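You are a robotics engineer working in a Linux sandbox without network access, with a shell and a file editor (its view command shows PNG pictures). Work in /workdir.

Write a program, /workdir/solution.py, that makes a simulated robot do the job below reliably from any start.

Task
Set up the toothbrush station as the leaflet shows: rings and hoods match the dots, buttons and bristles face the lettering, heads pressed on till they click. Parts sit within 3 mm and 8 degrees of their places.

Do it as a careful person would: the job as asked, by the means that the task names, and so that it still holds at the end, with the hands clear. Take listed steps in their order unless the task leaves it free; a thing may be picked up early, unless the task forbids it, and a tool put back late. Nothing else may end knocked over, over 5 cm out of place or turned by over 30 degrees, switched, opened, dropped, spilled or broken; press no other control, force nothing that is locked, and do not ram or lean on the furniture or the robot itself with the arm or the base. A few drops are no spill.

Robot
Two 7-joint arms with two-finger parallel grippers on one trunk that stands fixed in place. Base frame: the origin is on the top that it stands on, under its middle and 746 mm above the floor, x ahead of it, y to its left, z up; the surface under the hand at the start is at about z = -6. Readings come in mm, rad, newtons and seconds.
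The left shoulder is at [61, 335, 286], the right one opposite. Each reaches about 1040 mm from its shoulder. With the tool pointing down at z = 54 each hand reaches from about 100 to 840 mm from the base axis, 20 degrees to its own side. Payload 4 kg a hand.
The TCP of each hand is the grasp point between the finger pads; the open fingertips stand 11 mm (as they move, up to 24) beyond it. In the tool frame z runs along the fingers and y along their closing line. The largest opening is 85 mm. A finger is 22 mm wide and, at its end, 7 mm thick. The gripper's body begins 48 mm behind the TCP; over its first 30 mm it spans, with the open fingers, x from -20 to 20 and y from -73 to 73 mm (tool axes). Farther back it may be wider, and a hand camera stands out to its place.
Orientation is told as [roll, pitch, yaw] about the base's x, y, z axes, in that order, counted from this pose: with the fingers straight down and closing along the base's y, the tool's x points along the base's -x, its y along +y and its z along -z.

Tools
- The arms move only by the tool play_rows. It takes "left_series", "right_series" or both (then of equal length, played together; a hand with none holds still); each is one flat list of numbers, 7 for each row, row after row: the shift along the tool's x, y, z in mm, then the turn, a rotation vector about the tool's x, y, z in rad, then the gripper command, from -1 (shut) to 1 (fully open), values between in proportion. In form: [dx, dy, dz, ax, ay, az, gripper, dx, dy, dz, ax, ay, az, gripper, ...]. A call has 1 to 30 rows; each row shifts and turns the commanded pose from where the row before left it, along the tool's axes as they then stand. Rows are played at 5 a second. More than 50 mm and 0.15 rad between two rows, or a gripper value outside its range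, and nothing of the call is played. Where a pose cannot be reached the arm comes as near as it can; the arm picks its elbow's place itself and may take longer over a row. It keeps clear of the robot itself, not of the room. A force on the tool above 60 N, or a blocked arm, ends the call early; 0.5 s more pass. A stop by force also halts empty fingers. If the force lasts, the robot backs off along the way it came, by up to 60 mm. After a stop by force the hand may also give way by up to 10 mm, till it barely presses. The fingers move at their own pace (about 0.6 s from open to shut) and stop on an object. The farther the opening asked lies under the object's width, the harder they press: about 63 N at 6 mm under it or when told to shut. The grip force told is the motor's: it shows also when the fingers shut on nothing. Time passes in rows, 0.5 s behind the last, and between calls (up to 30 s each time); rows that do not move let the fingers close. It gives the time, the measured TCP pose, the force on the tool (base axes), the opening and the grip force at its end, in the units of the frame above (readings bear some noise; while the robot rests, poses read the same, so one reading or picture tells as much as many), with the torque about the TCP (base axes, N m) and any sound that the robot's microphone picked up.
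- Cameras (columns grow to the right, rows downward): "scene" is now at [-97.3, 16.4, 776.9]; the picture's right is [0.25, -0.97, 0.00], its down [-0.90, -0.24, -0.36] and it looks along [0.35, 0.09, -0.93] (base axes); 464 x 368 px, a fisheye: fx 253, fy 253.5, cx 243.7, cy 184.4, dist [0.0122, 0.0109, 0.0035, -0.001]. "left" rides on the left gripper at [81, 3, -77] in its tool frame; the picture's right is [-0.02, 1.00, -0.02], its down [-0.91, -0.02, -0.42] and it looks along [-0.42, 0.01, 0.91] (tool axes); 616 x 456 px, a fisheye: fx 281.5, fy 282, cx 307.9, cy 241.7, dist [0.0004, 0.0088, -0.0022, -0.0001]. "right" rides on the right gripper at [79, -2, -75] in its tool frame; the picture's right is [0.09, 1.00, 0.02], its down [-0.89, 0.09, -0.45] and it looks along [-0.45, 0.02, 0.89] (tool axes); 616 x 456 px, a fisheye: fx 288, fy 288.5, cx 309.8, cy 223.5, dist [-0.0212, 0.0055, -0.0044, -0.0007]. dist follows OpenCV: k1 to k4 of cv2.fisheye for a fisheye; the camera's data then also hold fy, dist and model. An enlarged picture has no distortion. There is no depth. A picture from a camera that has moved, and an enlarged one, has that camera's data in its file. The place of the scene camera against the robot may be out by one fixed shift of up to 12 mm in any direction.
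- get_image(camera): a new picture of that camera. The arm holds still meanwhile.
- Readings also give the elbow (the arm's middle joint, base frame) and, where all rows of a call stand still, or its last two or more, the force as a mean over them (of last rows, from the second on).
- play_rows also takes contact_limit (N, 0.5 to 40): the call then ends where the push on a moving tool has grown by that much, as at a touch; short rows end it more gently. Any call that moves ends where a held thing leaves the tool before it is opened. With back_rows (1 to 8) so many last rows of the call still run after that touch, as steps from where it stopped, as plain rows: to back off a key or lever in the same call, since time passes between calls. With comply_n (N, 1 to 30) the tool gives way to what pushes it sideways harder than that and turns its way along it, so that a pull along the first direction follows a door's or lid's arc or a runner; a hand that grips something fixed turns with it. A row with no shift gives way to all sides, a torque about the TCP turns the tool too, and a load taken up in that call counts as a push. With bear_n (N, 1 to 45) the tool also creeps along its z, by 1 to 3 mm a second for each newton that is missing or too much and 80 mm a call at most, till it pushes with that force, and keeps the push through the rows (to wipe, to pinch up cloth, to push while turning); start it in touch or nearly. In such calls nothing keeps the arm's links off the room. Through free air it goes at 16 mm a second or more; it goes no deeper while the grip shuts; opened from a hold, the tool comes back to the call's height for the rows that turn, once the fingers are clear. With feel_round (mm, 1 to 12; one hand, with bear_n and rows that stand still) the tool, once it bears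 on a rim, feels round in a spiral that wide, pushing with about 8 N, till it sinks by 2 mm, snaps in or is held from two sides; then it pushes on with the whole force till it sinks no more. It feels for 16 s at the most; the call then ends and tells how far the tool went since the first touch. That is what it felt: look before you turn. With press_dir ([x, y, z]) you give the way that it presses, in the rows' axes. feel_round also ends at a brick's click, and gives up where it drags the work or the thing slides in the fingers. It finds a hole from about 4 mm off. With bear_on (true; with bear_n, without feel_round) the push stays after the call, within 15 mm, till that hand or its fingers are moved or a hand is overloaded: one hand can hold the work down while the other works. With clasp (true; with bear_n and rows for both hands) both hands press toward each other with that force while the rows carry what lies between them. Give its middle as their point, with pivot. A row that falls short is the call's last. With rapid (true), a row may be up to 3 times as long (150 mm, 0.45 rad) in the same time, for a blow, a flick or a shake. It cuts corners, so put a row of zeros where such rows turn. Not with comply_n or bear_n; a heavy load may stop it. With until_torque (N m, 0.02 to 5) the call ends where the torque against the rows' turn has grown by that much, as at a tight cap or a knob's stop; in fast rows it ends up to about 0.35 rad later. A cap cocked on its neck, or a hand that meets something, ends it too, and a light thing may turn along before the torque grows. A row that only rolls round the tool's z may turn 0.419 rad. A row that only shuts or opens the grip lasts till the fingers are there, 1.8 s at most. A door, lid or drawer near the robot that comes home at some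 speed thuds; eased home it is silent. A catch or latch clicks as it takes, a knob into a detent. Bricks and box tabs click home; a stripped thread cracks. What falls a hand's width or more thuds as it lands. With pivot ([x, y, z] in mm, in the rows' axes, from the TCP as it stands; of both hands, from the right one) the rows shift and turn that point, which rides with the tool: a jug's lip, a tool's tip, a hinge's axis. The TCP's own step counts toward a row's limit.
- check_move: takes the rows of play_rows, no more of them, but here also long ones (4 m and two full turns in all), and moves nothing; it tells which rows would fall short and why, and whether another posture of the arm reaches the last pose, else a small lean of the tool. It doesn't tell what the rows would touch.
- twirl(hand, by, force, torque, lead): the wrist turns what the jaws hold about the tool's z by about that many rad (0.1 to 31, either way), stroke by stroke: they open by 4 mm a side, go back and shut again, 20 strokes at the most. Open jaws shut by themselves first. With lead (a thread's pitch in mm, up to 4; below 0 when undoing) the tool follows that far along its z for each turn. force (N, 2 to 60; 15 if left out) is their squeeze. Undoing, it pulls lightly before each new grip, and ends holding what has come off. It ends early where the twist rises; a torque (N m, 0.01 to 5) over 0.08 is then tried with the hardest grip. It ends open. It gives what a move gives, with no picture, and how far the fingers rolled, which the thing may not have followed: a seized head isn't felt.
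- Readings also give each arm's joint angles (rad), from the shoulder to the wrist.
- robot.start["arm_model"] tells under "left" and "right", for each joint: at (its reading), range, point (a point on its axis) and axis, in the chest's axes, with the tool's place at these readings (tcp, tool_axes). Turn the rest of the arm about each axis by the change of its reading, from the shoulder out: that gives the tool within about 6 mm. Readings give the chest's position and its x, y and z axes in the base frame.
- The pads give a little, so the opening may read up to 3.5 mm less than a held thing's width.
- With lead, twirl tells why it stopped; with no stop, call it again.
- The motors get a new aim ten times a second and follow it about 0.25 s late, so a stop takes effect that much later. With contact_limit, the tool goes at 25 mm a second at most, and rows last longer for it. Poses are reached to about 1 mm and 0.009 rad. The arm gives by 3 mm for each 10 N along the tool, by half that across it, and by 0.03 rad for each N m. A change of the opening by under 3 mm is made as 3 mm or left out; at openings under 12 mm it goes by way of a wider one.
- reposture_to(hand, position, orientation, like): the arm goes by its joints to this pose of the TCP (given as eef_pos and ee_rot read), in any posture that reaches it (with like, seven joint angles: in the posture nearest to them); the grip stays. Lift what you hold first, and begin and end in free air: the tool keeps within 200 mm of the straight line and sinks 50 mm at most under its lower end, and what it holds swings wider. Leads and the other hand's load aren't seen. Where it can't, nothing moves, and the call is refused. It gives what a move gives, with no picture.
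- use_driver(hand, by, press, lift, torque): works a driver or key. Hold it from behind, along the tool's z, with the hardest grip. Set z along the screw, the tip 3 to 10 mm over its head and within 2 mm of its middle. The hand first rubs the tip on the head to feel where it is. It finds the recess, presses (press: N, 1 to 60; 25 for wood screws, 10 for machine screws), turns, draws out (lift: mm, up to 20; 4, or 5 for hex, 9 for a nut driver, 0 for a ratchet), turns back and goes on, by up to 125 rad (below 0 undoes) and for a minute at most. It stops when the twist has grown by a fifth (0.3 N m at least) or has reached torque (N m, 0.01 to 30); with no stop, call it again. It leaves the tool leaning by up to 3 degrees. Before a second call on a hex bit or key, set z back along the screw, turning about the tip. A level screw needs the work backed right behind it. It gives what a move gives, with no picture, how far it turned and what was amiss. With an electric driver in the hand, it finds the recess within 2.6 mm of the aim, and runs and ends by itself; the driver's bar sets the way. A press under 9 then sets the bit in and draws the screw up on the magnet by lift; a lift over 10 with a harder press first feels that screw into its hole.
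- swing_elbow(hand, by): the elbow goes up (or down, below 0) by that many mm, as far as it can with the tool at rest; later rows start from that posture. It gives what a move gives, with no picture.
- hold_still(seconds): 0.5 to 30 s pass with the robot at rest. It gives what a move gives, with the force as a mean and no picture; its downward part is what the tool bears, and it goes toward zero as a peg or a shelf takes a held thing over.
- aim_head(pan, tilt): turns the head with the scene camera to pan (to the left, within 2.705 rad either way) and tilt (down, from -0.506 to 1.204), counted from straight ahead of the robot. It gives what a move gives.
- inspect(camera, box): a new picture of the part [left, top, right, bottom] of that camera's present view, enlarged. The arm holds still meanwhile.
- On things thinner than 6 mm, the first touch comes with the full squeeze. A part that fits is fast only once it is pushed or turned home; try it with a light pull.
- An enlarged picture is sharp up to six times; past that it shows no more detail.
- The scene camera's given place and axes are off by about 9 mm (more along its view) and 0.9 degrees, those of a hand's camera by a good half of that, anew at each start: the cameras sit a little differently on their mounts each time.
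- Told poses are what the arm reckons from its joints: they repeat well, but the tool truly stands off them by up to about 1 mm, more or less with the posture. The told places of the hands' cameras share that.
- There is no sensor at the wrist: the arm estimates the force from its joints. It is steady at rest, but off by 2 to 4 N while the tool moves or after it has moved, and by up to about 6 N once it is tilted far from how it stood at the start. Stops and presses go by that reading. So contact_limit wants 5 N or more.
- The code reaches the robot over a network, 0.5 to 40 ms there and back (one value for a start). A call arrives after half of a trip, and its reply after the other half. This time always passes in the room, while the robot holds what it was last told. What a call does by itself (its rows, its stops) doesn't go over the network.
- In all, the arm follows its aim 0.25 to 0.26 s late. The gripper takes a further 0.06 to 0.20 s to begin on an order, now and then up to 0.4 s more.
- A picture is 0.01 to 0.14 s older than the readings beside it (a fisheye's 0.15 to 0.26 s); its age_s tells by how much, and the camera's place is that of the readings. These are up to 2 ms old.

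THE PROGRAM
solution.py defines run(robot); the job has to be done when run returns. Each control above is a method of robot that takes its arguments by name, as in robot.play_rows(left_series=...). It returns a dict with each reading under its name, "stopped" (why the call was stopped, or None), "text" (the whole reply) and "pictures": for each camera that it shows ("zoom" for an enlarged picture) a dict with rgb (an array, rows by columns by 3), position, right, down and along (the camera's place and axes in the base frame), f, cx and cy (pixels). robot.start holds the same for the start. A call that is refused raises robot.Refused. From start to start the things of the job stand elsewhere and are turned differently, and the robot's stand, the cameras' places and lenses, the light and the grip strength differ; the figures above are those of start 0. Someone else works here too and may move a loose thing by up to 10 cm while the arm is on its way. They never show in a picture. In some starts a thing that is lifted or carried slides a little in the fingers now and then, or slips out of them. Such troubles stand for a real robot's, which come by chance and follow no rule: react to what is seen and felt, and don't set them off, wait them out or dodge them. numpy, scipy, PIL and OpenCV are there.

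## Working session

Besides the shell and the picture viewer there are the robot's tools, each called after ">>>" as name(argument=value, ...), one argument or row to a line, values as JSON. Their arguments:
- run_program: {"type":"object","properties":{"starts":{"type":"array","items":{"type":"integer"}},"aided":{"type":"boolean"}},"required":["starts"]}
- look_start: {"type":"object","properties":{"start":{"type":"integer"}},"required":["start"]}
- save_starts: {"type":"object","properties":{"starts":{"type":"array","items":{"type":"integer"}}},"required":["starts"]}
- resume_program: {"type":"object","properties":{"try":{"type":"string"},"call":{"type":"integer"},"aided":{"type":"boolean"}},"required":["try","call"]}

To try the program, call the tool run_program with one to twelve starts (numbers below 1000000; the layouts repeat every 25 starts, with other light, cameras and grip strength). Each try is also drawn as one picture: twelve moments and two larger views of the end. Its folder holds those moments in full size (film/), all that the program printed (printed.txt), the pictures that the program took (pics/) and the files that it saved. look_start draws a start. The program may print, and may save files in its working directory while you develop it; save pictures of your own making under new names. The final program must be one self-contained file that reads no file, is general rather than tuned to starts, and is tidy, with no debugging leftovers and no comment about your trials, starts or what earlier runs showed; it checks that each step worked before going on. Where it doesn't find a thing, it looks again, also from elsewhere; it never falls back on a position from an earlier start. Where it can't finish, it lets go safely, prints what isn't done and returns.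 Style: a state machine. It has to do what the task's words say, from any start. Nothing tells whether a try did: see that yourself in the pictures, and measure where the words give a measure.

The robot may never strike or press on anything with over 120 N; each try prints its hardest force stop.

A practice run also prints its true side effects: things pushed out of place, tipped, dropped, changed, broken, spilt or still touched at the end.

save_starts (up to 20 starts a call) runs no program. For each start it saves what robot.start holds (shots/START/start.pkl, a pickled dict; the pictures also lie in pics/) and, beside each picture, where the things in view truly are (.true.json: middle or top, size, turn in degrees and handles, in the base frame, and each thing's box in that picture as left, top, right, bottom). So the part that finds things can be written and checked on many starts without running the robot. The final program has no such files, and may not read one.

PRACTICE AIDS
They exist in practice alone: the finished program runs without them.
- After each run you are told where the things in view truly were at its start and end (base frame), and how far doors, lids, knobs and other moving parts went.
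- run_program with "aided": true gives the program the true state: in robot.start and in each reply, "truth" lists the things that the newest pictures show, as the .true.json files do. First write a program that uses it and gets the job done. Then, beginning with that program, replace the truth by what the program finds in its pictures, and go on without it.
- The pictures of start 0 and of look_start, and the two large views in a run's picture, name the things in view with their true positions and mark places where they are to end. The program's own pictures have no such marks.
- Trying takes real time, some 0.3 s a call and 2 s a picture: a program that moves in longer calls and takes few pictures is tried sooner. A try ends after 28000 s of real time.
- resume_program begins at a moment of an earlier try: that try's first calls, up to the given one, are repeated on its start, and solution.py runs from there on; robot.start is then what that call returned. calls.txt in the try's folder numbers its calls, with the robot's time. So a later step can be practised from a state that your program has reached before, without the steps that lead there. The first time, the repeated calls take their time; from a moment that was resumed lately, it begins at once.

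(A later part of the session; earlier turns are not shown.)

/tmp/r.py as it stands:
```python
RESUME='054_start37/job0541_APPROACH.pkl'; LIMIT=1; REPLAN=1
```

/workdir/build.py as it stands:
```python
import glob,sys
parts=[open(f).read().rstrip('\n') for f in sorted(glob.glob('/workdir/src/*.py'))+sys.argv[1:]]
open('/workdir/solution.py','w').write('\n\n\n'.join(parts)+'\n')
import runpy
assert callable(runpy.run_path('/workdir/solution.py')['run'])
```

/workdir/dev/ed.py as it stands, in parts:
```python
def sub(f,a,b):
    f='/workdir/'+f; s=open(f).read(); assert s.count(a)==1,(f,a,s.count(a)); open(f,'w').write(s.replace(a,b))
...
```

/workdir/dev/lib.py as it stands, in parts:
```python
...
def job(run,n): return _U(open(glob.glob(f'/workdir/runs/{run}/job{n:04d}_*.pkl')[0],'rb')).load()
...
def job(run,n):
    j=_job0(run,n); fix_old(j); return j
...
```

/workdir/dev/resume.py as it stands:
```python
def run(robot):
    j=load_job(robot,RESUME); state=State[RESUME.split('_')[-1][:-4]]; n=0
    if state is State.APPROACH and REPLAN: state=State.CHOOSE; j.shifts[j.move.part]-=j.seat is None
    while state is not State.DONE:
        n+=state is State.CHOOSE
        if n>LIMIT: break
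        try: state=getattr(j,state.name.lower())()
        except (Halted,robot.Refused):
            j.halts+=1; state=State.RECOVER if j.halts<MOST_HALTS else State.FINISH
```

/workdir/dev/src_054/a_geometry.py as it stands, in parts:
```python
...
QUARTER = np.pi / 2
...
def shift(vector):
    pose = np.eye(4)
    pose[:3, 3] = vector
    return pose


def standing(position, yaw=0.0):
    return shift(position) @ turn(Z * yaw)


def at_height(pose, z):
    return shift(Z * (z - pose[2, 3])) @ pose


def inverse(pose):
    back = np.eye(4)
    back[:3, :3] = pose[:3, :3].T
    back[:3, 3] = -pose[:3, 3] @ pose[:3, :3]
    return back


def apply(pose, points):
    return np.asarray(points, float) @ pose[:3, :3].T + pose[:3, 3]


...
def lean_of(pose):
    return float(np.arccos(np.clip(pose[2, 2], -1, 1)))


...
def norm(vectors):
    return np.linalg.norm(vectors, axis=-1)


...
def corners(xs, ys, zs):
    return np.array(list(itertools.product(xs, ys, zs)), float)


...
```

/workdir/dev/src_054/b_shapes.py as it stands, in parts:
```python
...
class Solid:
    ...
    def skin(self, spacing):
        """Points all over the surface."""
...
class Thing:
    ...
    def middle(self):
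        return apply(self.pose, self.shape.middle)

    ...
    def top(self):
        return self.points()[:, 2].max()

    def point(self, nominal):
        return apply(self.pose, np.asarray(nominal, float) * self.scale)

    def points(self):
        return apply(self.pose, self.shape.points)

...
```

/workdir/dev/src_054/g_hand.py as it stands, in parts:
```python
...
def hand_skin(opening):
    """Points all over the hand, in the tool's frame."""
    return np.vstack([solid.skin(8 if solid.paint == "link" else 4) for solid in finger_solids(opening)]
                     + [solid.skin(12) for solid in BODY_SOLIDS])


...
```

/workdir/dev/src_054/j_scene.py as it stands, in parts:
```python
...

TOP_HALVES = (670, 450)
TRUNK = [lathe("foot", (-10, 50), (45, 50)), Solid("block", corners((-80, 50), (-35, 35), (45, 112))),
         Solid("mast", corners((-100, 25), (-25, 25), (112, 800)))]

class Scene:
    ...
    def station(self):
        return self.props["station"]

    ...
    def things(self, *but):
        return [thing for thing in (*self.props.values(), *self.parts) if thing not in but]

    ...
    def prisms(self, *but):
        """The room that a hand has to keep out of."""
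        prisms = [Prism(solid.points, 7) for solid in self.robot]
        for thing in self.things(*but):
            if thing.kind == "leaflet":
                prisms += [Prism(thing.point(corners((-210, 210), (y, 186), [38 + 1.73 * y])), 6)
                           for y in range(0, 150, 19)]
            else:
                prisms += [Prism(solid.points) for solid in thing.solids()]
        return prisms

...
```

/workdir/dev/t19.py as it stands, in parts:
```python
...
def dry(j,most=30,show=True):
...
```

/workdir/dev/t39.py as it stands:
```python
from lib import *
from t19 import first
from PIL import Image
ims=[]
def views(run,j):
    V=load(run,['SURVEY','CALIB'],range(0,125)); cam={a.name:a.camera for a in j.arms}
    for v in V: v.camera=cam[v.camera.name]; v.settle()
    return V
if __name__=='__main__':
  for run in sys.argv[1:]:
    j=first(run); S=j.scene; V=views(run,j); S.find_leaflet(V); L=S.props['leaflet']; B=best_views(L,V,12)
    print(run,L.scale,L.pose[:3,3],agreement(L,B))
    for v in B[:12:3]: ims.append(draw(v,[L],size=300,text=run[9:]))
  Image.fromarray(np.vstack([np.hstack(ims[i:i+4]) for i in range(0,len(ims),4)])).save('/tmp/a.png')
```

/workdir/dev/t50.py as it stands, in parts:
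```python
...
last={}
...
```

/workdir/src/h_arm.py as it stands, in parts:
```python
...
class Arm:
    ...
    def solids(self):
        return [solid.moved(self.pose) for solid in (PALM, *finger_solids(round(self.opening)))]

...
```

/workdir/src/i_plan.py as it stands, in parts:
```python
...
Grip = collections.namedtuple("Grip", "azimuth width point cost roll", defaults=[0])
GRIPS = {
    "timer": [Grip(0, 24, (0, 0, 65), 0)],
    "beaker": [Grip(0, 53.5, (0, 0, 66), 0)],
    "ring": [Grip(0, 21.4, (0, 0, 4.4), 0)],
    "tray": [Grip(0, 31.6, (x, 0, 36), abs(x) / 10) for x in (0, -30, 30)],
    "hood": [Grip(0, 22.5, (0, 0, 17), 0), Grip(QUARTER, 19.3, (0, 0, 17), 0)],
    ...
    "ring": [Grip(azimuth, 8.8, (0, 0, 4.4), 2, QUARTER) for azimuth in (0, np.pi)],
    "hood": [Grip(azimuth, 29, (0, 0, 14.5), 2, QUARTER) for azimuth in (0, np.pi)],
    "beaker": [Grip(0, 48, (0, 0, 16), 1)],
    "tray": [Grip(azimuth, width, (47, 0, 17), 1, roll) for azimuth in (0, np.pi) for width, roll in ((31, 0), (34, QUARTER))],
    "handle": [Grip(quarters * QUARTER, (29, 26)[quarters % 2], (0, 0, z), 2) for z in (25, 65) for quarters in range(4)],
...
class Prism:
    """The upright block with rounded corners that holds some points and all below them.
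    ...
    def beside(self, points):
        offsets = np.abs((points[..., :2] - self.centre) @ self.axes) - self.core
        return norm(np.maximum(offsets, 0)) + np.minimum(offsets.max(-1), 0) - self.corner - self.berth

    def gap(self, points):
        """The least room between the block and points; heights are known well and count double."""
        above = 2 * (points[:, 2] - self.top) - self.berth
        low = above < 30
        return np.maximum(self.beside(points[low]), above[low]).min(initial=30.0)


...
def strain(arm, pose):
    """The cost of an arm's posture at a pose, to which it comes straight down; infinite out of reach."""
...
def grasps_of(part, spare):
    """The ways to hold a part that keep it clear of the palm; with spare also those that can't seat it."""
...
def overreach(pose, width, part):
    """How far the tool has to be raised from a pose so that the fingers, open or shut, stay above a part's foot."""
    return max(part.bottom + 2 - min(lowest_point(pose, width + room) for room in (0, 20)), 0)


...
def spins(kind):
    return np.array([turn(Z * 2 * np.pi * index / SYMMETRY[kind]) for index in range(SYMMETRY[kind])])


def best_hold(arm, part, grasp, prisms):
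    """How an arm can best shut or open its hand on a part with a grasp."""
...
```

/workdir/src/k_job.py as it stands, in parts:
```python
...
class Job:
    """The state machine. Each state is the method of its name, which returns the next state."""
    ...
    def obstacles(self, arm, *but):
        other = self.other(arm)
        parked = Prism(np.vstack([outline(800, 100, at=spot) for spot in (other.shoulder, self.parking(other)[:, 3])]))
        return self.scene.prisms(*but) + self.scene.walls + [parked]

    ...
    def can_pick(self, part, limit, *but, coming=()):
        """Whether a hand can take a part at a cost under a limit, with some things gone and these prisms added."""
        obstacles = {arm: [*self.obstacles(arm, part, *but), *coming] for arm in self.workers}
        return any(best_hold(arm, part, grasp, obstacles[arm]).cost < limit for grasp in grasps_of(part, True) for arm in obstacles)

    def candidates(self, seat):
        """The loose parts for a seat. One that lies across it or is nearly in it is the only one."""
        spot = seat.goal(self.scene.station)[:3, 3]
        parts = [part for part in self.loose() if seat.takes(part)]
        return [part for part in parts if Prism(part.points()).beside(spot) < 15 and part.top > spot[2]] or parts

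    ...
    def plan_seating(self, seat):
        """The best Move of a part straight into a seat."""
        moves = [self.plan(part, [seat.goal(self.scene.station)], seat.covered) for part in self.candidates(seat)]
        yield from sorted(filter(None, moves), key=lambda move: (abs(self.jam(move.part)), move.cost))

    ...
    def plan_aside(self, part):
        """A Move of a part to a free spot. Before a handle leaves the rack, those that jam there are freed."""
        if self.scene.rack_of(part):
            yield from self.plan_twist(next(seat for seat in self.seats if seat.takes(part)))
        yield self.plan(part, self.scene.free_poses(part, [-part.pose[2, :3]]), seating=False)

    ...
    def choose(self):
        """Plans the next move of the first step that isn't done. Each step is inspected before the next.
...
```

View /tmp/a.png

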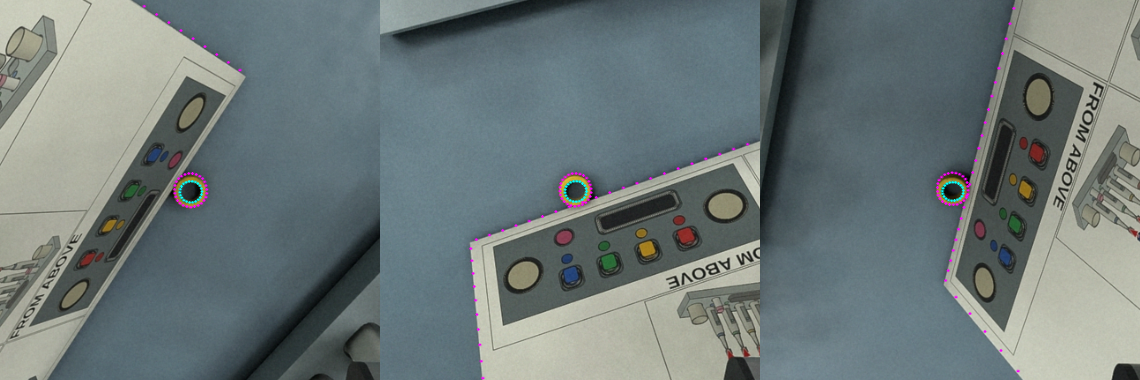

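```bash
cd /workdir/dev && cat t19.py t41.py t50.py; ls t*.py | tr '\n' ' '; grep -l "mover\|displac" *.py
```

```text
from lib import *
def ps(P): return '(%.0f %.0f %.0f %.0f° lean %.0f)'%(*P[:3,3],np.degrees(yaw_of(P)),np.degrees(lean_of(P)))
def dry(j,most=30,show=True):
    out=[]
    for k in range(most):
        for s in j.seats: s.inspected=True
        j.examined=set(j.scene.parts); j.surveys=99
        t=time.time(); r=j.choose(); m=j.move
        if r.name!='APPROACH': break
        tw=j.scene.rack_of(m.part.at(m.goal)) is not None
        out.append('%s%s:%s%.0f/%.1f,%.1f[%.0fs]'%('' if j.seat else 'TW-' if tw else 'DET-',m.part.kind,m.arm.name[0],m.cost-5,np.pi-lean_of(m.pick),np.pi-lean_of(m.goal@m.grasp),time.time()-t)+('' if j.seat or tw else ps(m.goal)))
        m.part.pose=m.goal
        if j.seat: j.seat.part=m.part
    left=[str(s) for s in j.seats if not s.part]
    if show: print(' '.join(out).replace('[0s]',''),'LEFT',left)
    return out,left
def first(run): return job(run,min(int(f.split('job')[-1][:4]) for f in glob.glob(f'/workdir/runs/{run}/job*')))
if __name__=='__main__':
    for a in sys.argv[1:]:
        run,_,n=a.partition(':'); print(a); j=job(run,int(n)) if n else first(run); j.shifts.clear(); j.pressing=()
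        for s in j.seats: s.tries=0
        for a in j.arms: a.failed=[]
        dry(j)
from t50 import *
from t19 import dry
from t39 import views
for k in map(int,sys.argv[1:]):
    r,n=last[k]; j=job(r,n); V=views(r,j); j.scene.find_top(V); old=j.scene.props['leaflet']; j.scene.find_leaflet(V); j.shifts.clear()
    new=j.scene.props['leaflet']
    for s in j.seats: s.tries=0
    t=time.time(); out,left=dry(j,45,False)
    print(k,'leaf %.0f'%np.abs(new.points()-old.points()).max(),len(out),' '.join('%d:%s'%(i,o) for i,o in enumerate(out) if 'DET' in o or i>2 and 'timer' in o or float(o.split(':')[1][1:].split('/')[0])>11),'LEFT',left,'%.0fs'%(time.time()-t),flush=True)
from lib import *
import lib
last={}
for d in sorted(glob.glob('/workdir/runs/0*_start*')):
    r=d.split('/')[-1]; js=sorted(glob.glob(d+'/job*APPROACH.pkl'))
    if js and int(js[0].split('job')[-1][:4])<250 and glob.glob(d+'/v00[01]*.pkl'): last[int(r.split('start')[1])%25]=(r,int(js[0].split('job')[-1][:4]))
if __name__=='__main__':
  for k in sorted(last):
    r,n=last[k]; j=job(r,n); s=j.scene; st=s.station.pose
    I=inverse(st)
    def rel(t): 
        if t is None: return '-'
        P=I@t.pose; return '(%4.0f %4.0f %4.0f)'%(*P[:2,3],np.degrees(yaw_of(P)))
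    V=load(r,['SURVEY'],range(n)); s.find_top(V)
    c=apply(I,np.r_[s.top.centre,0]); ang=wrap(heading(s.top.axes[:,0])-yaw_of(st),QUARTER)
    print(k,r,'station (%4.0f %4.0f %4.0f)'%(*st[:2,3],np.degrees(yaw_of(st))),'in station frame: robot (%4.0f %4.0f)'%tuple(I[:2,3]),'top (%4.0f %4.0f %3.0f)'%(*c[:2],np.degrees(ang)),'leaf',rel(s.props.get('leaflet')),'rack',rel(s.props.get('rack')),'board',rel(s.props.get('board')))
t1.py t10.py t11.py t12.py t13.py t14.py t15.py t16.py t17.py t18.py t19.py t2.py t20.py t21.py t22.py t23.py t24.py t25.py t26.py t27.py t28.py t29.py t3.py t30.py t31.py t32.py t33.py t34.py t35.py t36.py t37.py t38.py t39.py t4.py t40.py t41.py t42.py t43.py t44.py t45.py t46.py t47.py t48.py t49.py t5.py t50.py t51.py t52.py t53.py t54.py t55.py t56.py t57.py t58.py t6.py t60.py t61.py t62.py t63.py t64.py t7.py t8.py t9.py 
```

```bash
cd /workdir/dev && python - <<'E'
from ed import *
sub('src/j_scene.py','''                prisms += [Prism(thing.point(corners((-210, 210), (y, 186), [38 + 1.73 * y])), 6)
                           for y in range(0, 150, 19)]
''','''                prisms += [Prism(thing.point(corners((-212, 212), (front, 188), [4 + 1.73 * back])), min(2 + front / 8, 6))
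                           for front, back in zip(LEAFLET_STAIRS, LEAFLET_STAIRS[1:])]
''')
sub('src/j_scene.py','''TOP_HALVES = (670, 450)
''','''TOP_HALVES = (670, 450)
LEAFLET_STAIRS = (0, 4, 10, 19, 31, 46, 64, 86, 108, 130, 153)  # the steps that stand in for its slope
''')
E
cat > t65.py <<'E'
from t50 import *
from t19 import dry
import copy
rng=np.random.default_rng(int(sys.argv[1])); N=int(sys.argv[2])
tot=0; hard=0
for k in map(int,sys.argv[3:]):
    r,n=last[k]; j=job(r,n); j.shifts.clear(); j.views=[]
    for s in j.seats: s.tries=0
    for step in range(45):
        for s in j.seats: s.inspected=True
        j.examined=set(j.scene.parts); j.surveys=99
        st=j.choose(); m=j.move
        if st.name!='APPROACH': break
        p=m.part
        if j.seat and p.kind not in('handle','head'):
            P=p.pose; sc=j.scene
            low=[Prism(s.points) for t in sc.things(p) for s in t.solids()]+[Prism(s.points) for s in sc.robot if s.points[:,2].min()<p.top]
            for _ in range(N):
                a=rng.uniform(0,6.283); d=rng.uniform(50,100)
                p.pose=at_height(shift((d*np.cos(a),d*np.sin(a),0))@P,sc.table)
                pts=np.vstack([s.skin(4) for s in p.solids()])
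                if lean_of(P)>0.1 or sc.top.beside(p.middle)>-30 or any(q.beside(pts).min()<0.5 for q in low): continue
                tot+=1
                if next(j.plan_seating(j.seat),None) and (p.kind!='beaker' or j.can_pick(p,np.inf)): continue
                hard+=1
                j2=copy.deepcopy(j); s2=j2.seats[j.seats.index(j.seat)]; log=[]; t=time.time()
                for _ in range(9):
                    o,left=dry(j2,1,False); log+=[x.split('/')[0] for x in o]
                    if not o or all(s.part for s in j2.seats if s.kind==p.kind): break
                ok=all(s.part for s in j2.seats if s.kind==p.kind)
                near=sorted([(round(float(min(Prism(s.points).beside(pts).min() for s in t.solids()))),str(t)) for t in sc.things(p)]+[(round(float(Prism(s.points).beside(pts).min())),s.paint) for s in sc.robot])[:2]
                if not ok or any('DET' in x for x in log): print(k,r,step,'ok' if ok else 'FAIL',p,p.middle.round(),near,[x for x in log if 'DET' in x],flush=True)
            p.pose=P
        m.part.pose=m.goal
        if j.seat: j.seat.part=m.part
print('total',tot,'hard',hard)
E
(timeout 560 python t65.py 1 10 0 1 2 3 4 5 6 7 8 9 10 11 12 > /tmp/m1.txt 2>&1 &  timeout 560 python t65.py 2 10 13 14 15 16 17 18 19 20 21 22 23 24 > /tmp/m2.txt 2>&1; wait); cat /tmp/m1.txt /tmp/m2.txt | cut -c1-200
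```

```text
0 037_start50 2 ok tray [ 150. -224.   12.] [(57, 'station'), (64, 'board')] ['DET-tray:r14']
0 037_start50 2 ok tray [  88. -176.   12.] [(76, 'arm'), (80, 'station')] ['DET-tray:r18']
0 037_start50 2 ok tray [  87. -222.   12.] [(35, 'arm'), (99, 'station')] ['DET-tray:r17']
0 037_start50 2 ok tray [  77. -222.   12.] [(31, 'arm'), (107, 'station')] ['DET-tray:r15']
0 037_start50 15 ok red ring [ 350. -244.   -1.] [(1, 'board'), (41, 'head')] ['DET-ring:r15']
0 037_start50 23 ok yellow hood [479. -72.   9.] [(2, 'leaflet'), (114, 'station')] ['DET-hood:r18']
1 036_start51 10 ok green ring [  92. -404.    2.] [(15, 'arm'), (42, 'board')] ['DET-ring:r23']
1 036_start51 11 FAIL yellow ring [  -9. -329.    2.] [(3, 'arm'), (153, 'board')] []
1 036_start51 18 FAIL blue hood [ 165. -289.   12.] [(16, 'station'), (46, 'arm')] []
1 036_start51 18 FAIL blue hood [ 144. -319.   12.] [(17, 'arm'), (34, 'station')] []
1 036_start51 18 ok blue hood [ 257. -368.   12.] [(9, 'board'), (30, 'station')] ['DET-hood:r16']
1 036_start51 19 FAIL green hood [ 363. -158.   12.] [(10, 'station'), (31, 'handle')] []
1 036_start51 19 FAIL green hood [ 341. -290.   12.] [(8, 'station'), (45, 'beaker')] []
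1 036_start51 19 FAIL green hood [ 431. -272.   12.] [(7, 'leaflet'), (77, 'red hood')] []
1 036_start51 19 FAIL green hood [ 445. -186.   12.] [(4, 'leaflet'), (96, 'station')] []
1 036_start51 20 ok yellow hood [ 124. -462.   12.] [(6, 'board'), (79, 'arm')] ['DET-hood:r17']
2 037_start52 10 FAIL blue ring [ 417. -207.   -5.] [(2, 'leaflet'), (68, 'blue hood')] []
2 037_start52 18 ok blue hood [ 413. -221.    5.] [(3, 'leaflet'), (97, 'station')] ['DET-hood:l25']
2 037_start52 20 FAIL yellow hood [  18. -391.    5.] [(8, 'arm'), (102, 'board')] []
3 037_start78 2 ok tray [87. 39. 13.] [(19, 'block'), (30, 'foot')] ['DET-tray:l16']
3 037_start78 22 FAIL green hood [ 184. -147.   11.] [(2, 'station'), (29, 'timer')] []
3 037_start78 22 ok green hood [ 37. -78.  11.] [(28, 'foot'), (32, 'block')] ['DET-hood:l19']
3 037_start78 22 ok green hood [  42. -131.   11.] [(78, 'foot'), (85, 'block')] ['DET-hood:l20']
3 037_start78 24 FAIL red hood [  35. -397.   11.] [(5, 'arm'), (115, 'board')] []
3 037_start78 24 ok red hood [ 155. -475.   11.] [(2, 'board'), (107, 'arm')] ['DET-hood:r18']
3 037_start78 24 FAIL red hood [ 130. -337.   11.] [(5, 'arm'), (15, 'board')] []
3 037_start78 24 ok red hood [ 139. -354.   11.] [(8, 'board'), (16, 'arm')] ['DET-hood:r29']
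4 036_start54 19 FAIL green hood [220.  43.   8.] [(4, 'station'), (19, 'tray')] []
4 036_start54 21 ok red hood [ 306. -233.    8.] [(1, 'board'), (25, 'station')] ['DET-hood:r20']
4 036_start54 21 ok red hood [ 273. -236.    8.] [(6, 'board'), (27, 'station')] ['DET-hood:l16']
5 037_start55 14 FAIL red ring [482. -93.  -3.] [(1, 'leaflet'), (120, 'board')] []
5 037_start55 20 ok yellow hood [ 255. -327.    7.] [(1, 'board'), (66, 'blue hood')] ['DET-hood:r19', 'DET-hood:r16']
6 037_start81 11 FAIL blue ring [ 226. -241.    4.] [(7, 'station'), (21, 'beaker')] []
13 038_start13 12 ok red ring [ 167. -148.    1.] [(3, 'board'), (42, 'blue hood')] ['DET-ring:r27', 'DET-ring:r22']
13 038_start13 19 ok blue hood [  41. -241.   10.] [(27, 'arm'), (97, 'board')] ['DET-hood:r25']
13 038_start13 19 ok blue hood [  46. -210.   10.] [(56, 'arm'), (101, 'board')] ['DET-hood:r19']
14 039_start39 14 FAIL green ring [ 119. -296.    2.] [(3, 'arm'), (154, 'red ring')] []
14 039_start39 14 FAIL green ring [ 122. -299.    2.] [(5, 'arm'), (150, 'red ring')] []
14 039_start39 15 ok yellow ring [243.  38.   2.] [(2, 'station'), (11, 'tray')] ['DET-ring:l16']
14 039_start39 23 FAIL yellow hood [466.   6.  11.] [(2, 'leaflet'), (73, 'station')] []
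15 046_start15 14 FAIL red ring [419. -76.  -3.] [(2, 'station'), (24, 'handle')] []
15 046_start15 19 FAIL blue hood [ 280. -200.    7.] [(9, 'station'), (31, 'timer')] []
16 046_start16 14 ok yellow ring [161. -87.   3.] [(1, 'board'), (80, 'red ring')] ['DET-ring:l17']
16 046_start16 21 FAIL blue hood [410.  -1.  13.] [(7, 'station'), (41, 'beaker')] []
16 046_start16 22 ok green hood [263. 106.  13.] [(9, 'station'), (27, 'timer')] ['DET-hood:r16']
16 046_start16 23 FAIL yellow hood [ 133. -312.   13.] [(9, 'arm'), (74, 'board')] []
16 046_start16 24 ok red hood [ 479. -140.   13.] [(17, 'leaflet'), (141, 'station')] ['DET-hood:r23']
17 046_start17 12 FAIL blue ring [  85. -266.   -0.] [(4, 'arm'), (46, 'red hood')] []
17 046_start17 13 ok green ring [ 457. -278.   -0.] [(3, 'leaflet'), (77, 'board')] ['DET-ring:r36']
17 046_start17 14 ok yellow ring [ 461. -215.   -0.] [(5, 'leaflet'), (72, 'board')] ['DET-ring:l20']
17 046_start17 15 ok red ring [ 140. -296.   -0.] [(14, 'red hood'), (22, 'arm')] ['DET-ring:r28']
17 046_start17 21 ok green hood [ 258. -109.    9.] [(4, 'station'), (37, 'yellow hood')] ['DET-hood:l14']
17 046_start17 22 ok yellow hood [ 281. -156.    9.] [(6, 'station'), (30, 'beaker')] ['DET-hood:r16']
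17 046_start17 23 ok red hood [ 143. -313.    9.] [(17, 'arm'), (45, 'board')] ['DET-hood:r18']
17 046_start17 23 FAIL red hood [ 132. -314.    9.] [(7, 'arm'), (55, 'board')] []
18 046_start18 1 ok tray [ 557. -329.   10.] [(14, 'leaflet'), (96, 'board')] ['DET-tray:r23']
18 046_start18 18 ok blue hood [ 230. -335.    8.] [(5, 'board'), (45, 'station')] ['DET-hood:r17', 'DET-hood:r18']
18 046_start18 18 ok blue hood [ 232. -334.    8.] [(3, 'board'), (44, 'station')] ['DET-hood:r18', 'DET-hood:r18']
18 046_start18 18 FAIL blue hood [  68. -397.    8.] [(1, 'arm'), (166, 'board')] ['DET-hood:r18']
18 046_start18 19 ok green hood [ 214. -247.    8.] [(12, 'station'), (45, 'beaker')] ['DET-hood:l24', 'DET-hood:r18']
18 046_start18 19 ok green hood [  75. -212.    8.] [(54, 'arm'), (147, 'station')] ['DET-hood:r19', 'DET-hood:r18']
18 046_start18 19 ok green hood [  82. -241.    8.] [(25, 'arm'), (143, 'station')] ['DET-hood:r19', 'DET-hood:r18']
```

```bash
cd /workdir/dev && sed -n 84,122p ../src/b_shapes.py; cat > t66.py <<'E'
from t50 import *
from t19 import dry
j=job('057_start46',1017)
for s in j.seats: s.tries=0
dry(j,8)
j=job('057_start46',897)
for s in j.seats: s.tries=0
dry(j,3)
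E
python t66.py
```

```text
DOT_RADIUS = 7.5
WELLS = ([("timer", (72, -37), (14.1,)), ("tray", (-30, -37), (57, 18, 10))]
         + [("beaker", (x, 0), (26.5,)) for x in (135, -135)]
         + [("handle", (x, SOCKET_Y), (15.1, 16.6, 9.1)) for x in COLUMNS[::-1]])
SYMMETRY = {"timer": 24, "beaker": 24, "ring": 24, "tray": 2, "hood": 2, "rack": 2, "board": 2,
            "handle": 1, "head": 1, "station": 1, "leaflet": 1}
RACK_SOCKETS = np.array([(x, 0.0, 6.0) for x in (-84, -28, 28, 84)])

SHAPES = {
    "timer": Shape([lathe("pink", (0, 11), (1, 12), (13, 12), (13.7, 11.3)),
                    lathe("pink", (58.3, 11.3), (59, 12), (71, 12), (72, 11)),
                    lathe("pink", (13.7, 8), (24, 8), (36, 1)), lathe("pink", (36, 1), (48, 8), (58.3, 8))],
                   [(outline(72, 11), Z)]),
    "tray": Shape([loft("black", (34, 53, 13.8, 6.4), (34.1, 53, 13.8, 6.4)),
                   loft("steel", (0, 53, 14.5, 7), (34, 55, 15.8, 8.3))]),
    "beaker": Shape([lathe("cream", (0, 21.7), (2, 23.2), (78, 27.1))], [(outline(78, 25.1), Z)]),
    "handle": Shape([Solid("white", squircle(0, 11.5, 13), squircle(2, 13.2, 14.6), squircle(104, 13.2, 14.6),
                           squircle(128, 10.4, 11.6)),
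                     lathe("collar", (128, 7), (136, 7), (137, 6)),
                     lathe("steel", (137, 2), (160, 2), (161, 1))],
                    [on_front(-14.6, 64.5, 6, 32.3, 0.2), on_front(-15.4, 86.6, 4.7)]),
    "ring": Shape([lathe("own", (0, 10), (0.8, 10.7), (8.8, 10.7))], [(outline(8.8, 7.4), Z), (outline(0, 8), -Z)]),
    "head": Shape([lathe("white", (0, 8.4), (4, 8.4), (14, 6.5)),
                   lathe("white", (14, 6.5), (31, 5.4), (52, 3), (56, 2.8)),
                   loft("white", (55, 4.8, 2.2, 1.3), (56, 5.7, 3.1, 2.3), (76.3, 5.7, 3.1, 2.3), (77.3, 4.8, 2.2, 1.3)),
                   Solid("white", corners((-4.8, 4.8), (-12.4, -2.6), (57, 75.7)))]),
    "hood": Shape([loft("own", (0, 9.3, 10.9, 3.6), (27.2, 9.2, 10.8, 3.7), (29, 7.4, 9.1, 2))],
                  [(outline(0, 7, 8.8, 1.5), -Z)]),
    "station": Shape([loft("grey", (0, 170, 62, 3), (STATION_TOP, 170, 62, 3))],
                     [(outline(z, DOT_RADIUS, at=(x, y)), Z) for x, y, z in DOTS]
                     + [(outline(STATION_TOP, *size, at=at), Z) for _, at, size in WELLS]),
    "rack": Shape([loft("wood", (0, 112, 30, 1), (24.5, 112, 30, 1))],
                  [(outline(24.5, 15.7, 17.2, 5, at=at), Z) for at in RACK_SOCKETS]),
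    "board": Shape([loft("wood", (0, 110, 75, 1), (10, 110, 75, 1))]),
    "leaflet": Shape([Solid("white", corners((-210, 210), (0, 4), [4]), corners((-210, 210), (149, 153), [261])),
                      Solid("white", corners((-210, 210), (0, 186), (0, 4)))]),
}


head:r4/0.0,0.0[5s] head:r4/0.0,0.0[3s] head:r6/0.2,0.2[3s] hood:r3/0.0,0.0[3s] hood:r7/0.5,0.5[3s] hood:l6/0.2,0.2[3s] LEFT ['yellow ring', 'head', 'yellow hood']
handle:l5/0.0,0.0[2s] ring:r5/0.0,0.0[1s] ring:r6/0.0,0.0[1s] LEFT ['yellow ring', 'red ring', 'head', 'head', 'head', 'head', 'blue hood', 'green hood', 'yellow hood', 'red hood']
```

```bash
cd /workdir/dev && cat > t67.py <<'E'
from t50 import *
j=job('057_start46',925); sc=j.scene
ring=[p for p in sc.parts if str(p)=='yellow ring'][0]; lf=sc.props['leaflet']
I=inverse(lf.pose)
pr=[Prism(lf.point(corners((-212, 212), (front, 188), [4 + 1.73 * back])), min(2 + front / 8, 6)) for front, back in zip(LEAFLET_STAIRS, LEAFLET_STAIRS[1:])]
for g in grasps_of(ring,False)[:7]:
    res=[]
    for sp in spins('ring'):
        pose=ring.pose@sp@g.pose; pose=shift(Z*overreach(pose,g.width,ring))@pose
        pts=apply(pose,hand_skin(round(g.width+7)))
        gaps=[p.gap(pts) for p in pr]
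        res.append((round(min(gaps),1),int(np.argmin(gaps)),(I@pose)[:3,0].round(2).tolist(),[round(strain(a,pose),1) for a in j.arms]))
    print(g.pose[:3,2],max(res))
E
python t67.py
```

```text
[ 0. -0. -1.] (np.float64(-8.8), 5, [-0.11, -0.99, 0.0], [np.float64(3.0), np.float64(1.8)])
[ 0.25 -0.   -0.97] (np.float64(-5.8), 6, [0.11, 0.96, 0.25], [np.float64(2.1), np.float64(2.0)])
[-0.25 -0.   -0.97] (np.float64(-2.7), 0, [-0.11, -0.96, -0.25], [np.float64(3.0), np.float64(2.1)])
[ 0.48 -0.   -0.88] (np.float64(-4.1), 0, [0.1, 0.87, 0.48], [np.float64(2.7), np.float64(3.6)])
[-0.48 -0.   -0.88] (np.float64(-4.1), 0, [-0.1, -0.87, -0.48], [np.float64(2.8), np.float64(2.7)])
[ 0.61 -0.   -0.8 ] (np.float64(-2.1), 1, [0.09, 0.79, 0.61], [np.float64(4.2), np.float64(4.8)])
[-0.61 -0.   -0.8 ] (np.float64(-2.1), 1, [-0.09, -0.79, -0.61], [np.float64(3.3), np.float64(3.0)])
```

```bash
cd /workdir/dev && cat >> t67.py <<'E'
print()
for g0 in grasps_of(ring,False)[:9]:
  for x in (-6,6):
    g=g0._replace(pose=g0.pose@shift(X*x))
    res=[]
    for sp in spins('ring'):
        pose=ring.pose@sp@g.pose; o=overreach(pose,g.width,ring); pose=shift(Z*o)@pose
        pts=apply(pose,hand_skin(round(g.width+7)))
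        gaps=[p.gap(pts) for p in pr]
        res.append((round(float(min(gaps)),1),int(np.argmin(gaps)),(I@pose)[:3,0].round(2).tolist(),round(float(o),1)))
    if max(res)[0]>0: print(g.pose[:3,2],x,max(res),[best_hold(a,ring,g,j.obstacles(a,ring)).cost for a in j.arms])
E
python t67.py | tail -n +8
```

```text
[-0.25 -0.   -0.97] 6 (0.9, 0, [-0.11, -0.96, -0.25], 11.4) [inf, inf]
[ 0.48 -0.   -0.88] -6 (1.1, 0, [0.1, 0.87, 0.48], 13.6) [inf, inf]
[-0.48 -0.   -0.88] 6 (1.1, 0, [-0.1, -0.87, -0.48], 13.6) [inf, inf]
[ 0.72 -0.   -0.7 ] -6 (2.3, 1, [0.08, 0.69, 0.72], 14.9) [inf, inf]
[-0.72 -0.   -0.7 ] 6 (2.3, 1, [-0.08, -0.69, -0.72], 14.9) [inf, inf]
```

```bash
cd /workdir/dev && python - <<'E'
from ed import *
sub('src/j_scene.py','min(2 + front / 8, 6))','min(front / 8, 6))')
sub('src/i_plan.py','''    "hood": [Grip(azimuth, 29, (0, 0, 14.5), 2, QUARTER) for azimuth in (0, np.pi)],
''','''    "hood": [Grip(azimuth, 29, (0, 0, 14.5), 2, QUARTER) for azimuth in (0, np.pi)]
            + [Grip(azimuth, 26, (0, 0, 20), 5) for azimuth in (-0.7, 0.7)],
''')
E
python t66.py; cat > t68.py <<'E'
from t50 import *
from t19 import dry
import re,copy
cases=collections.defaultdict(list)
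for l in open(sys.argv[1]):
    m=re.match(r'(\d+) (\S+) (\d+) FAIL (.*?) \[(.*?)\] (.*)\] \[',l)
    if m and "'arm'" not in m[6].split('),')[0]: cases[m[2]].append((m[4],np.array(m[5].split(),float),m[6]))
for run,cs in cases.items():
    n=[v for v in last.values() if v[0]==run][0][1]; j=job(run,n); j.shifts.clear(); j.views=[]
    for s in j.seats: s.tries=0
    for step in range(45):
        for s in j.seats: s.inspected=True
        j.examined=set(j.scene.parts); j.surveys=99
        if not cs or j.choose().name!='APPROACH': break
        m=j.move; p=m.part; P=p.pose
        for c in [c for c in cs if c[0]==str(p) and j.seat]:
            cs=[x for x in cs if x is not c]
            p.pose=at_height(shift(c[1]-P[:3,3])@P,j.scene.table); j2=copy.deepcopy(j); log=[]
            for _ in range(9):
                o,left=dry(j2,1,False); log+=[x.split('/')[0] for x in o]
                if not o or all(s.part for s in j2.seats if s.kind==p.kind): break
            print(run,'ok' if all(s.part for s in j2.seats if s.kind==p.kind) else 'FAIL',*c,[x for x in log if 'DET' in x],flush=True)
            p.pose=P
        m.part.pose=m.goal
        if j.seat: j.seat.part=m.part
E
(timeout 500 python t68.py /tmp/m1.txt > /tmp/n1.txt 2>&1 & timeout 500 python t68.py /tmp/m2.txt > /tmp/n2.txt 2>&1; wait); cat /tmp/n1.txt /tmp/n2.txt
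```

```text
DET-ring:r20/0.2,0.2[5s](150 120 -7 -45° lean 0) ring:r5/0.0,0.0[1s] head:r4/0.0,0.0[1s] head:r4/0.0,0.0 head:r6/0.2,0.2 head:r6/0.2,0.2 hood:r3/0.0,0.0[1s] hood:r7/0.5,0.5 LEFT ['yellow hood', 'red hood']
handle:l5/0.0,0.0[2s] ring:r5/0.0,0.0[2s] ring:r6/0.0,0.0[1s] LEFT ['yellow ring', 'red ring', 'head', 'head', 'head', 'head', 'blue hood', 'green hood', 'yellow hood', 'red hood']
036_start51 FAIL blue hood [ 165. -289.   12.] [(16, 'station'), (46, 'arm') []
036_start51 ok green hood [ 363. -158.   12.] [(10, 'station'), (31, 'handle') ['DET-hood:r19']
036_start51 ok green hood [ 341. -290.   12.] [(8, 'station'), (45, 'beaker') ['DET-hood:r17']
036_start51 ok green hood [ 431. -272.   12.] [(7, 'leaflet'), (77, 'red hood') ['DET-hood:r20']
036_start51 ok green hood [ 445. -186.   12.] [(4, 'leaflet'), (96, 'station') ['DET-hood:r21']
037_start52 ok blue ring [ 417. -207.   -5.] [(2, 'leaflet'), (68, 'blue hood') ['DET-ring:l21']
037_start78 ok green hood [ 184. -147.   11.] [(2, 'station'), (29, 'timer') ['DET-hood:l25']
036_start54 ok green hood [220.  43.   8.] [(4, 'station'), (19, 'tray') ['DET-hood:l18']
037_start55 FAIL red ring [482. -93.  -3.] [(1, 'leaflet'), (120, 'board') []
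037_start81 FAIL blue ring [ 226. -241.    4.] [(7, 'station'), (21, 'beaker') []
039_start39 ok yellow hood [466.   6.  11.] [(2, 'leaflet'), (73, 'station') ['DET-hood:l26', 'DET-hood:l33']
046_start15 FAIL red ring [419. -76.  -3.] [(2, 'station'), (24, 'handle') []
046_start15 ok blue hood [ 280. -200.    7.] [(9, 'station'), (31, 'timer') ['DET-hood:l18']
046_start16 ok blue hood [410.  -1.  13.] [(7, 'station'), (41, 'beaker') ['DET-hood:r20']
```

```bash
cd /workdir && cat > dev/x3.py <<'E'
_ps0=Job.plan_seating
_done=set()
def plan_seating(self,seat):
    if seat.kind=='hood' and seat.colour not in _done:
        part=self.candidates(seat)[0]; keep=GRIPS['hood']; GRIPS['hood']=[]
        try: m=next(self.plan_aside(part))
        finally: GRIPS['hood']=keep
        _done.add(seat.colour)
        yield m
    yield from _ps0(self,seat)
Job.plan_seating=plan_seating
E
echo "RESUME='057_start46/job1017_CHOOSE.pkl'; LIMIT=999; REPLAN=0" > /tmp/r.py; python build.py /tmp/r.py dev/resume.py dev/x3.py dev/hook.py; rm -f log.txt
cd dev; cat > t69.py <<'E'
from t50 import *
from t19 import dry
j=job('037_start81',last[6][1]); j.shifts.clear()
dry(j,11,False)
sc=j.scene; ring=[p for p in sc.parts if str(p)=='blue ring'][0]; ring.pose=standing((226,-241,sc.table))
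print([(str(t),t.middle.round()) for t in sc.things() if norm(t.middle-ring.middle)<200], apply(inverse(sc.station.pose),ring.middle))
b=[p for p in sc.parts if p.kind=='beaker']
print(j.can_pick(ring,np.inf),j.can_pick(ring,np.inf,*b),j.can_pick(ring,np.inf,*sc.parts),[j.can_pick(x,np.inf) for x in b])
dry(j,12)
E
python t69.py
```

```text
[('station', array([280., -69.,  16.])), ('board', array([ 216., -383.,    5.])), ('handle', array([ 294., -143.,   88.])), ('handle', array([302., -97.,  88.])), ('beaker', array([ 259., -195.,   49.])), ('head', array([ 265., -328.,   47.])), ('head', array([ 270., -399.,   47.])), ('head', array([ 275., -371.,   47.])), ('timer', array([ 234., -130.,   46.])), ('blue hood', array([ 327., -389.,   14.])), ('yellow hood', array([ 124., -232.,   15.])), ('red hood', array([ 126., -113.,   14.])), ('blue ring', array([ 226., -241.,    4.])), ('yellow ring', array([ 370., -306.,    4.])), ('red ring', array([  34., -239.,    4.]))] [178.74 -24.86   4.18]
False False False [True, True]
ring:r6/0.0,0.0[2s] ring:r5/0.0,0.0[2s] ring:r10/0.6,0.6[1s] LEFT ['blue ring', 'head', 'head', 'head', 'head', 'blue hood', 'green hood', 'yellow hood', 'red hood']
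```

>>> resume_program(
  try="057_start46",
  call=1017,
)

```text
start 46: the program ran to its end; ended at 2391 s after 367 calls; force stops 0; side effects: none; picture: runs/058_start46/film.png
truly, at the start (base frame, mm): toothbrush handle middle [342.0, 485.0, 83.0], turned 177.0 degrees; red ring middle [240.0, -484.0, -2.0], turned -29.0 degrees; red hood middle [111.0, -111.0, 9.0], turned 5.0 degrees; toothbrush handle middle [334.0, 427.0, 87.0], turned 137.0 degrees; yellow ring middle [434.0, -34.0, -2.0], turned 25.0 degrees; yellow hood middle [180.0, -442.0, 9.0], turned 88.0 degrees; toothbrush handle middle [327.0, 370.0, 83.0], turned 114.0 degrees; green ring middle [320.0, -431.0, -2.0], turned -127.0 degrees; green hood middle [93.0, -189.0, 9.0], turned 138.0 degrees; toothbrush handle middle [319.0, 312.0, 83.0], turned -67.0 degrees; blue ring middle [414.0, -81.0, -2.0], turned 47.0 degrees; blue hood middle [183.0, -11.0, 9.0], turned 16.0 degrees; rinsing beaker middle [426.0, 382.0, 34.0], turned 119.0 degrees; rinsing beaker middle [628.0, 266.0, 34.0], turned -171.0 degrees; floss tray middle [420.0, -294.0, 11.0], turned -69.0 degrees; sand timer middle [376.0, 274.0, 31.0], turned -24.0 degrees
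truly, at the end (base frame, mm): toothbrush handle middle [345.0, 44.0, 90.0], turned -105.0 degrees; red ring middle [357.0, 95.0, 143.0], turned 139.0 degrees; red hood middle [353.0, 95.0, 217.0], turned -105.0 degrees; toothbrush handle middle [319.0, -56.0, 90.0], turned -102.0 degrees; yellow ring middle [345.0, 44.0, 143.0], turned 44.0 degrees; yellow hood middle [339.0, 46.0, 217.0], turned -105.0 degrees; toothbrush handle middle [357.0, 94.0, 90.0], turned -104.0 degrees; green ring middle [332.0, -6.0, 143.0], turned -55.0 degrees; green hood middle [326.0, -5.0, 217.0], turned -105.0 degrees; toothbrush handle middle [331.0, -6.0, 90.0], turned -107.0 degrees; blue ring middle [319.0, -56.0, 143.0], turned 64.0 degrees; blue hood middle [315.0, -55.0, 217.0], turned 76.0 degrees; rinsing beaker middle [275.0, -109.0, 47.0], turned 45.0 degrees; rinsing beaker middle [346.0, 162.0, 47.0], turned 126.0 degrees; floss tray middle [281.0, 67.0, 24.0], turned 76.0 degrees; sand timer middle [255.0, -37.0, 43.0], turned -38.0 degrees
The toothbrush station is set up.
```

```bash
cd /workdir && python rep.py 058 1500; grep -A22 "^==.*DETOUR" runs/058_start46/log.txt | grep -B1 "^==\|>> LIFT\|>> SEARCH" | grep -v "^--\|>>" | cut -c1-200;  grep "aim.*hood\|track.*hood" runs/058_start46/log.txt | head -12
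```

```text
## 058_start46
DET#1017 yellow ring r25; DET#1193 blue hood r12; grasp>SEARCH#1202; found blue hood (182 -11 -6 | 15/0); DET#1235 green hood r18; grasp>SEARCH#1246; found green hood (93 -189 -7 | 137/0); DET#1278 yellow hood r14; grasp>SEARCH#1288; found yellow hood (181 -441 -7 | 87/0); DET#1324 red hood l14; grasp>SEARCH#1336; found red hood (111 -111 -6 | 4/0); wall 499 cpu 37
== #1017 yellow ring DETOUR !! right cost 25.3 tilt 0.25 0.25 w 22.2 36 grasp [ 9.05  0.   27.19] (479.2 -102.3 -7.0 | 0.0° lean 0.0°) cpu 4.1
   #1025 1838.9 play 1  r [470.5, -99.6, 19.7] [-0.002, -0.253, -0.262] F [-1.2, 4.4, 1.0] Tz -0.26 o 22.3 22.6 q [0.2, 0.8, -0.6, 1.9, 1.2, 0.7, 1.2]   
== #1193 blue hood DETOUR !! right cost 12.6 tilt 0.00 0.00 w 26.9 41 grasp [ 0.    0.   33.53] (182.2 -11.2 -6.9 | 15.8° lean 0.0°) cpu 0.9
!! grasp -> SEARCH #1202 blue hood ['blue hood']
== #1235 green hood DETOUR !! right cost 18.5 tilt 0.65 0.65 w 26.9 41 grasp [ 5.93  4.99 30.92] (92.9 -189.2 -6.9 | 137.7° lean 0.0°) cpu 0.2
== #1278 yellow hood DETOUR !! right cost 14.0 tilt 0.50 0.50 w 26.9 41 grasp [ 4.7   3.96 31.96] (179.6 -442.6 -6.9 | 88.5° lean 0.0°) cpu 0.3
!! grasp -> SEARCH #1288 yellow hood ['yellow hood']
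== #1324 red hood DETOUR !! left cost 14.7 tilt 0.25 0.25 w 26.9 41 grasp [ 2.42 -2.04 33.13] (110.5 -111.4 -6.9 | 5.2° lean 0.0°) cpu 0.5
 * track blue hood True [ 0.18 -0.66 -0.01] -0.1° [0.86 0.69] 
 * track blue hood True [0.01 0.01 0.04] 0.0° [0.9  0.68] 
 * track blue hood True [-0.19 -0.06  0.  ] 1.6° [0.88 0.67] 
 * track blue hood True [0.01 0.   0.04] -0.0° [0.92 0.7 ] 
 * aim blue hood foot [ 0.04 -0.48  0.5 ] rot [ 0.07 -1.08  0.14] [0.9 0.1]  goal [-0.1  -0.    0.04]
 * track blue hood True [-0.36  0.07  0.05] 0.1° [0.93 0.59] 
 * track green hood True [-0.85  0.41 -0.01] -1.3° [0.87 0.69] 
 * track green hood True [ 0.06 -0.02  0.08] -0.2° [0.9  0.86] 
 * track green hood True [-1.17 -0.51  0.01] 0.7° [0.86 0.9 ] 
 * track green hood True [-0.05 -0.03 -0.04] -0.1° [0.94 0.96] 
 * aim green hood foot [-0.39 -0.6  -0.07] rot [-0.01  0.24  0.  ] [0.89 0.15]  goal [-0.31 -0.25  0.05]
 * track green hood True [-0.19 -0.   -0.29] 0.4° [0.87 0.96] 
```

```bash
cd /workdir && for n in 1200 1244 1286 1334; do grep "#$n " runs/058_start46/log.txt | cut -c1-150; done
```

```text
   #1200 2050.4 play 1  r [182.2, -11.0, 26.2] [0.0, 0.003, -0.424] F [-0.3, 0.2, 1.1] Tz -0.14 o 30.5 44.8 q [1.2, 0.6, -0.0, 2.2, 0.0, 0.3, 1.5]   
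   #1244 2110.8 play 1  r [99.9, -189.0, 24.1] [0.005, -0.649, 3.091] F [0.3, 0.7, -0.1] Tz -0.09 o 30.5 44.6 q [0.4, 0.8, -0.1, 2.5, -0.6, 0.5, -0.0]
   #1286 2190.2 play 1  r [183.2, -444.9, 24.5] [0.0, -0.499, 2.229] F [2.0, 0.9, -0.4] Tz -0.06 o 30.5 44.4 q [-0.4, 0.8, 0.5, 2.3, -0.5, 0.7, 0.5]  
   #1334 2292.5 play 1  l [114.3, -113.7, 27.0] [0.0, -0.252, 2.522] F [0.5, 1.7, -0.6] Tz 0.22 o 30.5 45.1 q [1.3, 0.8, -0.0, 1.7, -0.2, 0.9, -0.6]  
```

```bash
cd /workdir/dev && python - <<'E'
from ed import *
sub('src/i_plan.py','Grip(azimuth, 26, (0, 0, 20), 5)','Grip(azimuth, 29.5, (0, 0, 20), 5)')
E
cat > t70.py <<'E'
from t50 import *
from t19 import dry
j=job('037_start81',last[6][1]); j.shifts.clear()
sc=j.scene; ring=[p for p in sc.parts if str(p)=='blue ring'][0]; ring.pose=standing((226,-241,sc.table))
for a in j.arms:
  O=j.obstacles(a,*sc.parts)
  for g in grasps_of(ring,False)[:5]:
    res=collections.Counter()
    for sp in spins('ring'):
        pose=ring.pose@sp@g.pose; pose=shift(Z*overreach(pose,g.width,ring))@pose
        pts=apply(pose,hand_skin(round(g.width+7)))
        res[(bool(strain(a,pose)<99),tuple(i-len(O) for i,p in enumerate(O) if p.gap(pts)<1.5))]+=1
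    print(a.name,a.shoulder,g.pose[:3,2],dict(res))
print([(i-len(O),p.centre.round(),round(p.top)) for i,p in enumerate(O) if norm(p.centre-(226,-241))<260])
E
python t70.py
```

```text
left [ 60.1 330.  285.7] [ 0. -0. -1.] {(True, (-16, -1)): 19, (True, (-1,)): 4, (False, (-16, -1)): 1}
left [ 60.1 330.  285.7] [ 0.25 -0.   -0.97] {(False, (-16, -1)): 6, (False, (-17, -16, -1)): 1, (True, (-17, -16, -1)): 2, (False, (-1,)): 2, (True, (-16, -1)): 13}
left [ 60.1 330.  285.7] [-0.25 -0.   -0.97] {(True, (-16, -1)): 6, (True, (-16,)): 6, (False, (-16,)): 1, (False, (-17, -16, -1)): 2, (True, (-17, -16, -1)): 2, (False, (-16, -1)): 5, (False, (-1,)): 2}
left [ 60.1 330.  285.7] [ 0.48 -0.   -0.88] {(False, (-17, -16, -1)): 5, (False, (-1,)): 1, (False, (-16, -1)): 9, (True, (-16,)): 8, (False, (-16,)): 1}
left [ 60.1 330.  285.7] [-0.48 -0.   -0.88] {(True, (-16,)): 8, (False, (-16,)): 1, (False, (-16, -1)): 9, (False, (-17, -16, -1)): 5, (False, (-1,)): 1}
right [  60.1 -330.   285.7] [ 0. -0. -1.] {(False, (-16,)): 20, (False, ()): 4}
right [  60.1 -330.   285.7] [ 0.25 -0.   -0.97] {(False, (-16,)): 19, (False, (-17, -16)): 3, (False, ()): 2}
right [  60.1 -330.   285.7] [-0.25 -0.   -0.97] {(True, (-16,)): 5, (False, (-16,)): 13, (False, (-17, -16)): 4, (False, ()): 2}
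right [  60.1 -330.   285.7] [ 0.48 -0.   -0.88] {(False, (-17, -16)): 5, (False, ()): 1, (False, (-16,)): 18}
right [  60.1 -330.   285.7] [-0.48 -0.   -0.88] {(True, (-16,)): 11, (False, (-16,)): 7, (False, (-17, -16)): 5, (False, ()): 1}
[(-17, array([  60., -330.]), 341), (-16, array([280., -69.]), 32), (-5, array([ 216., -383.]), 10)]
```

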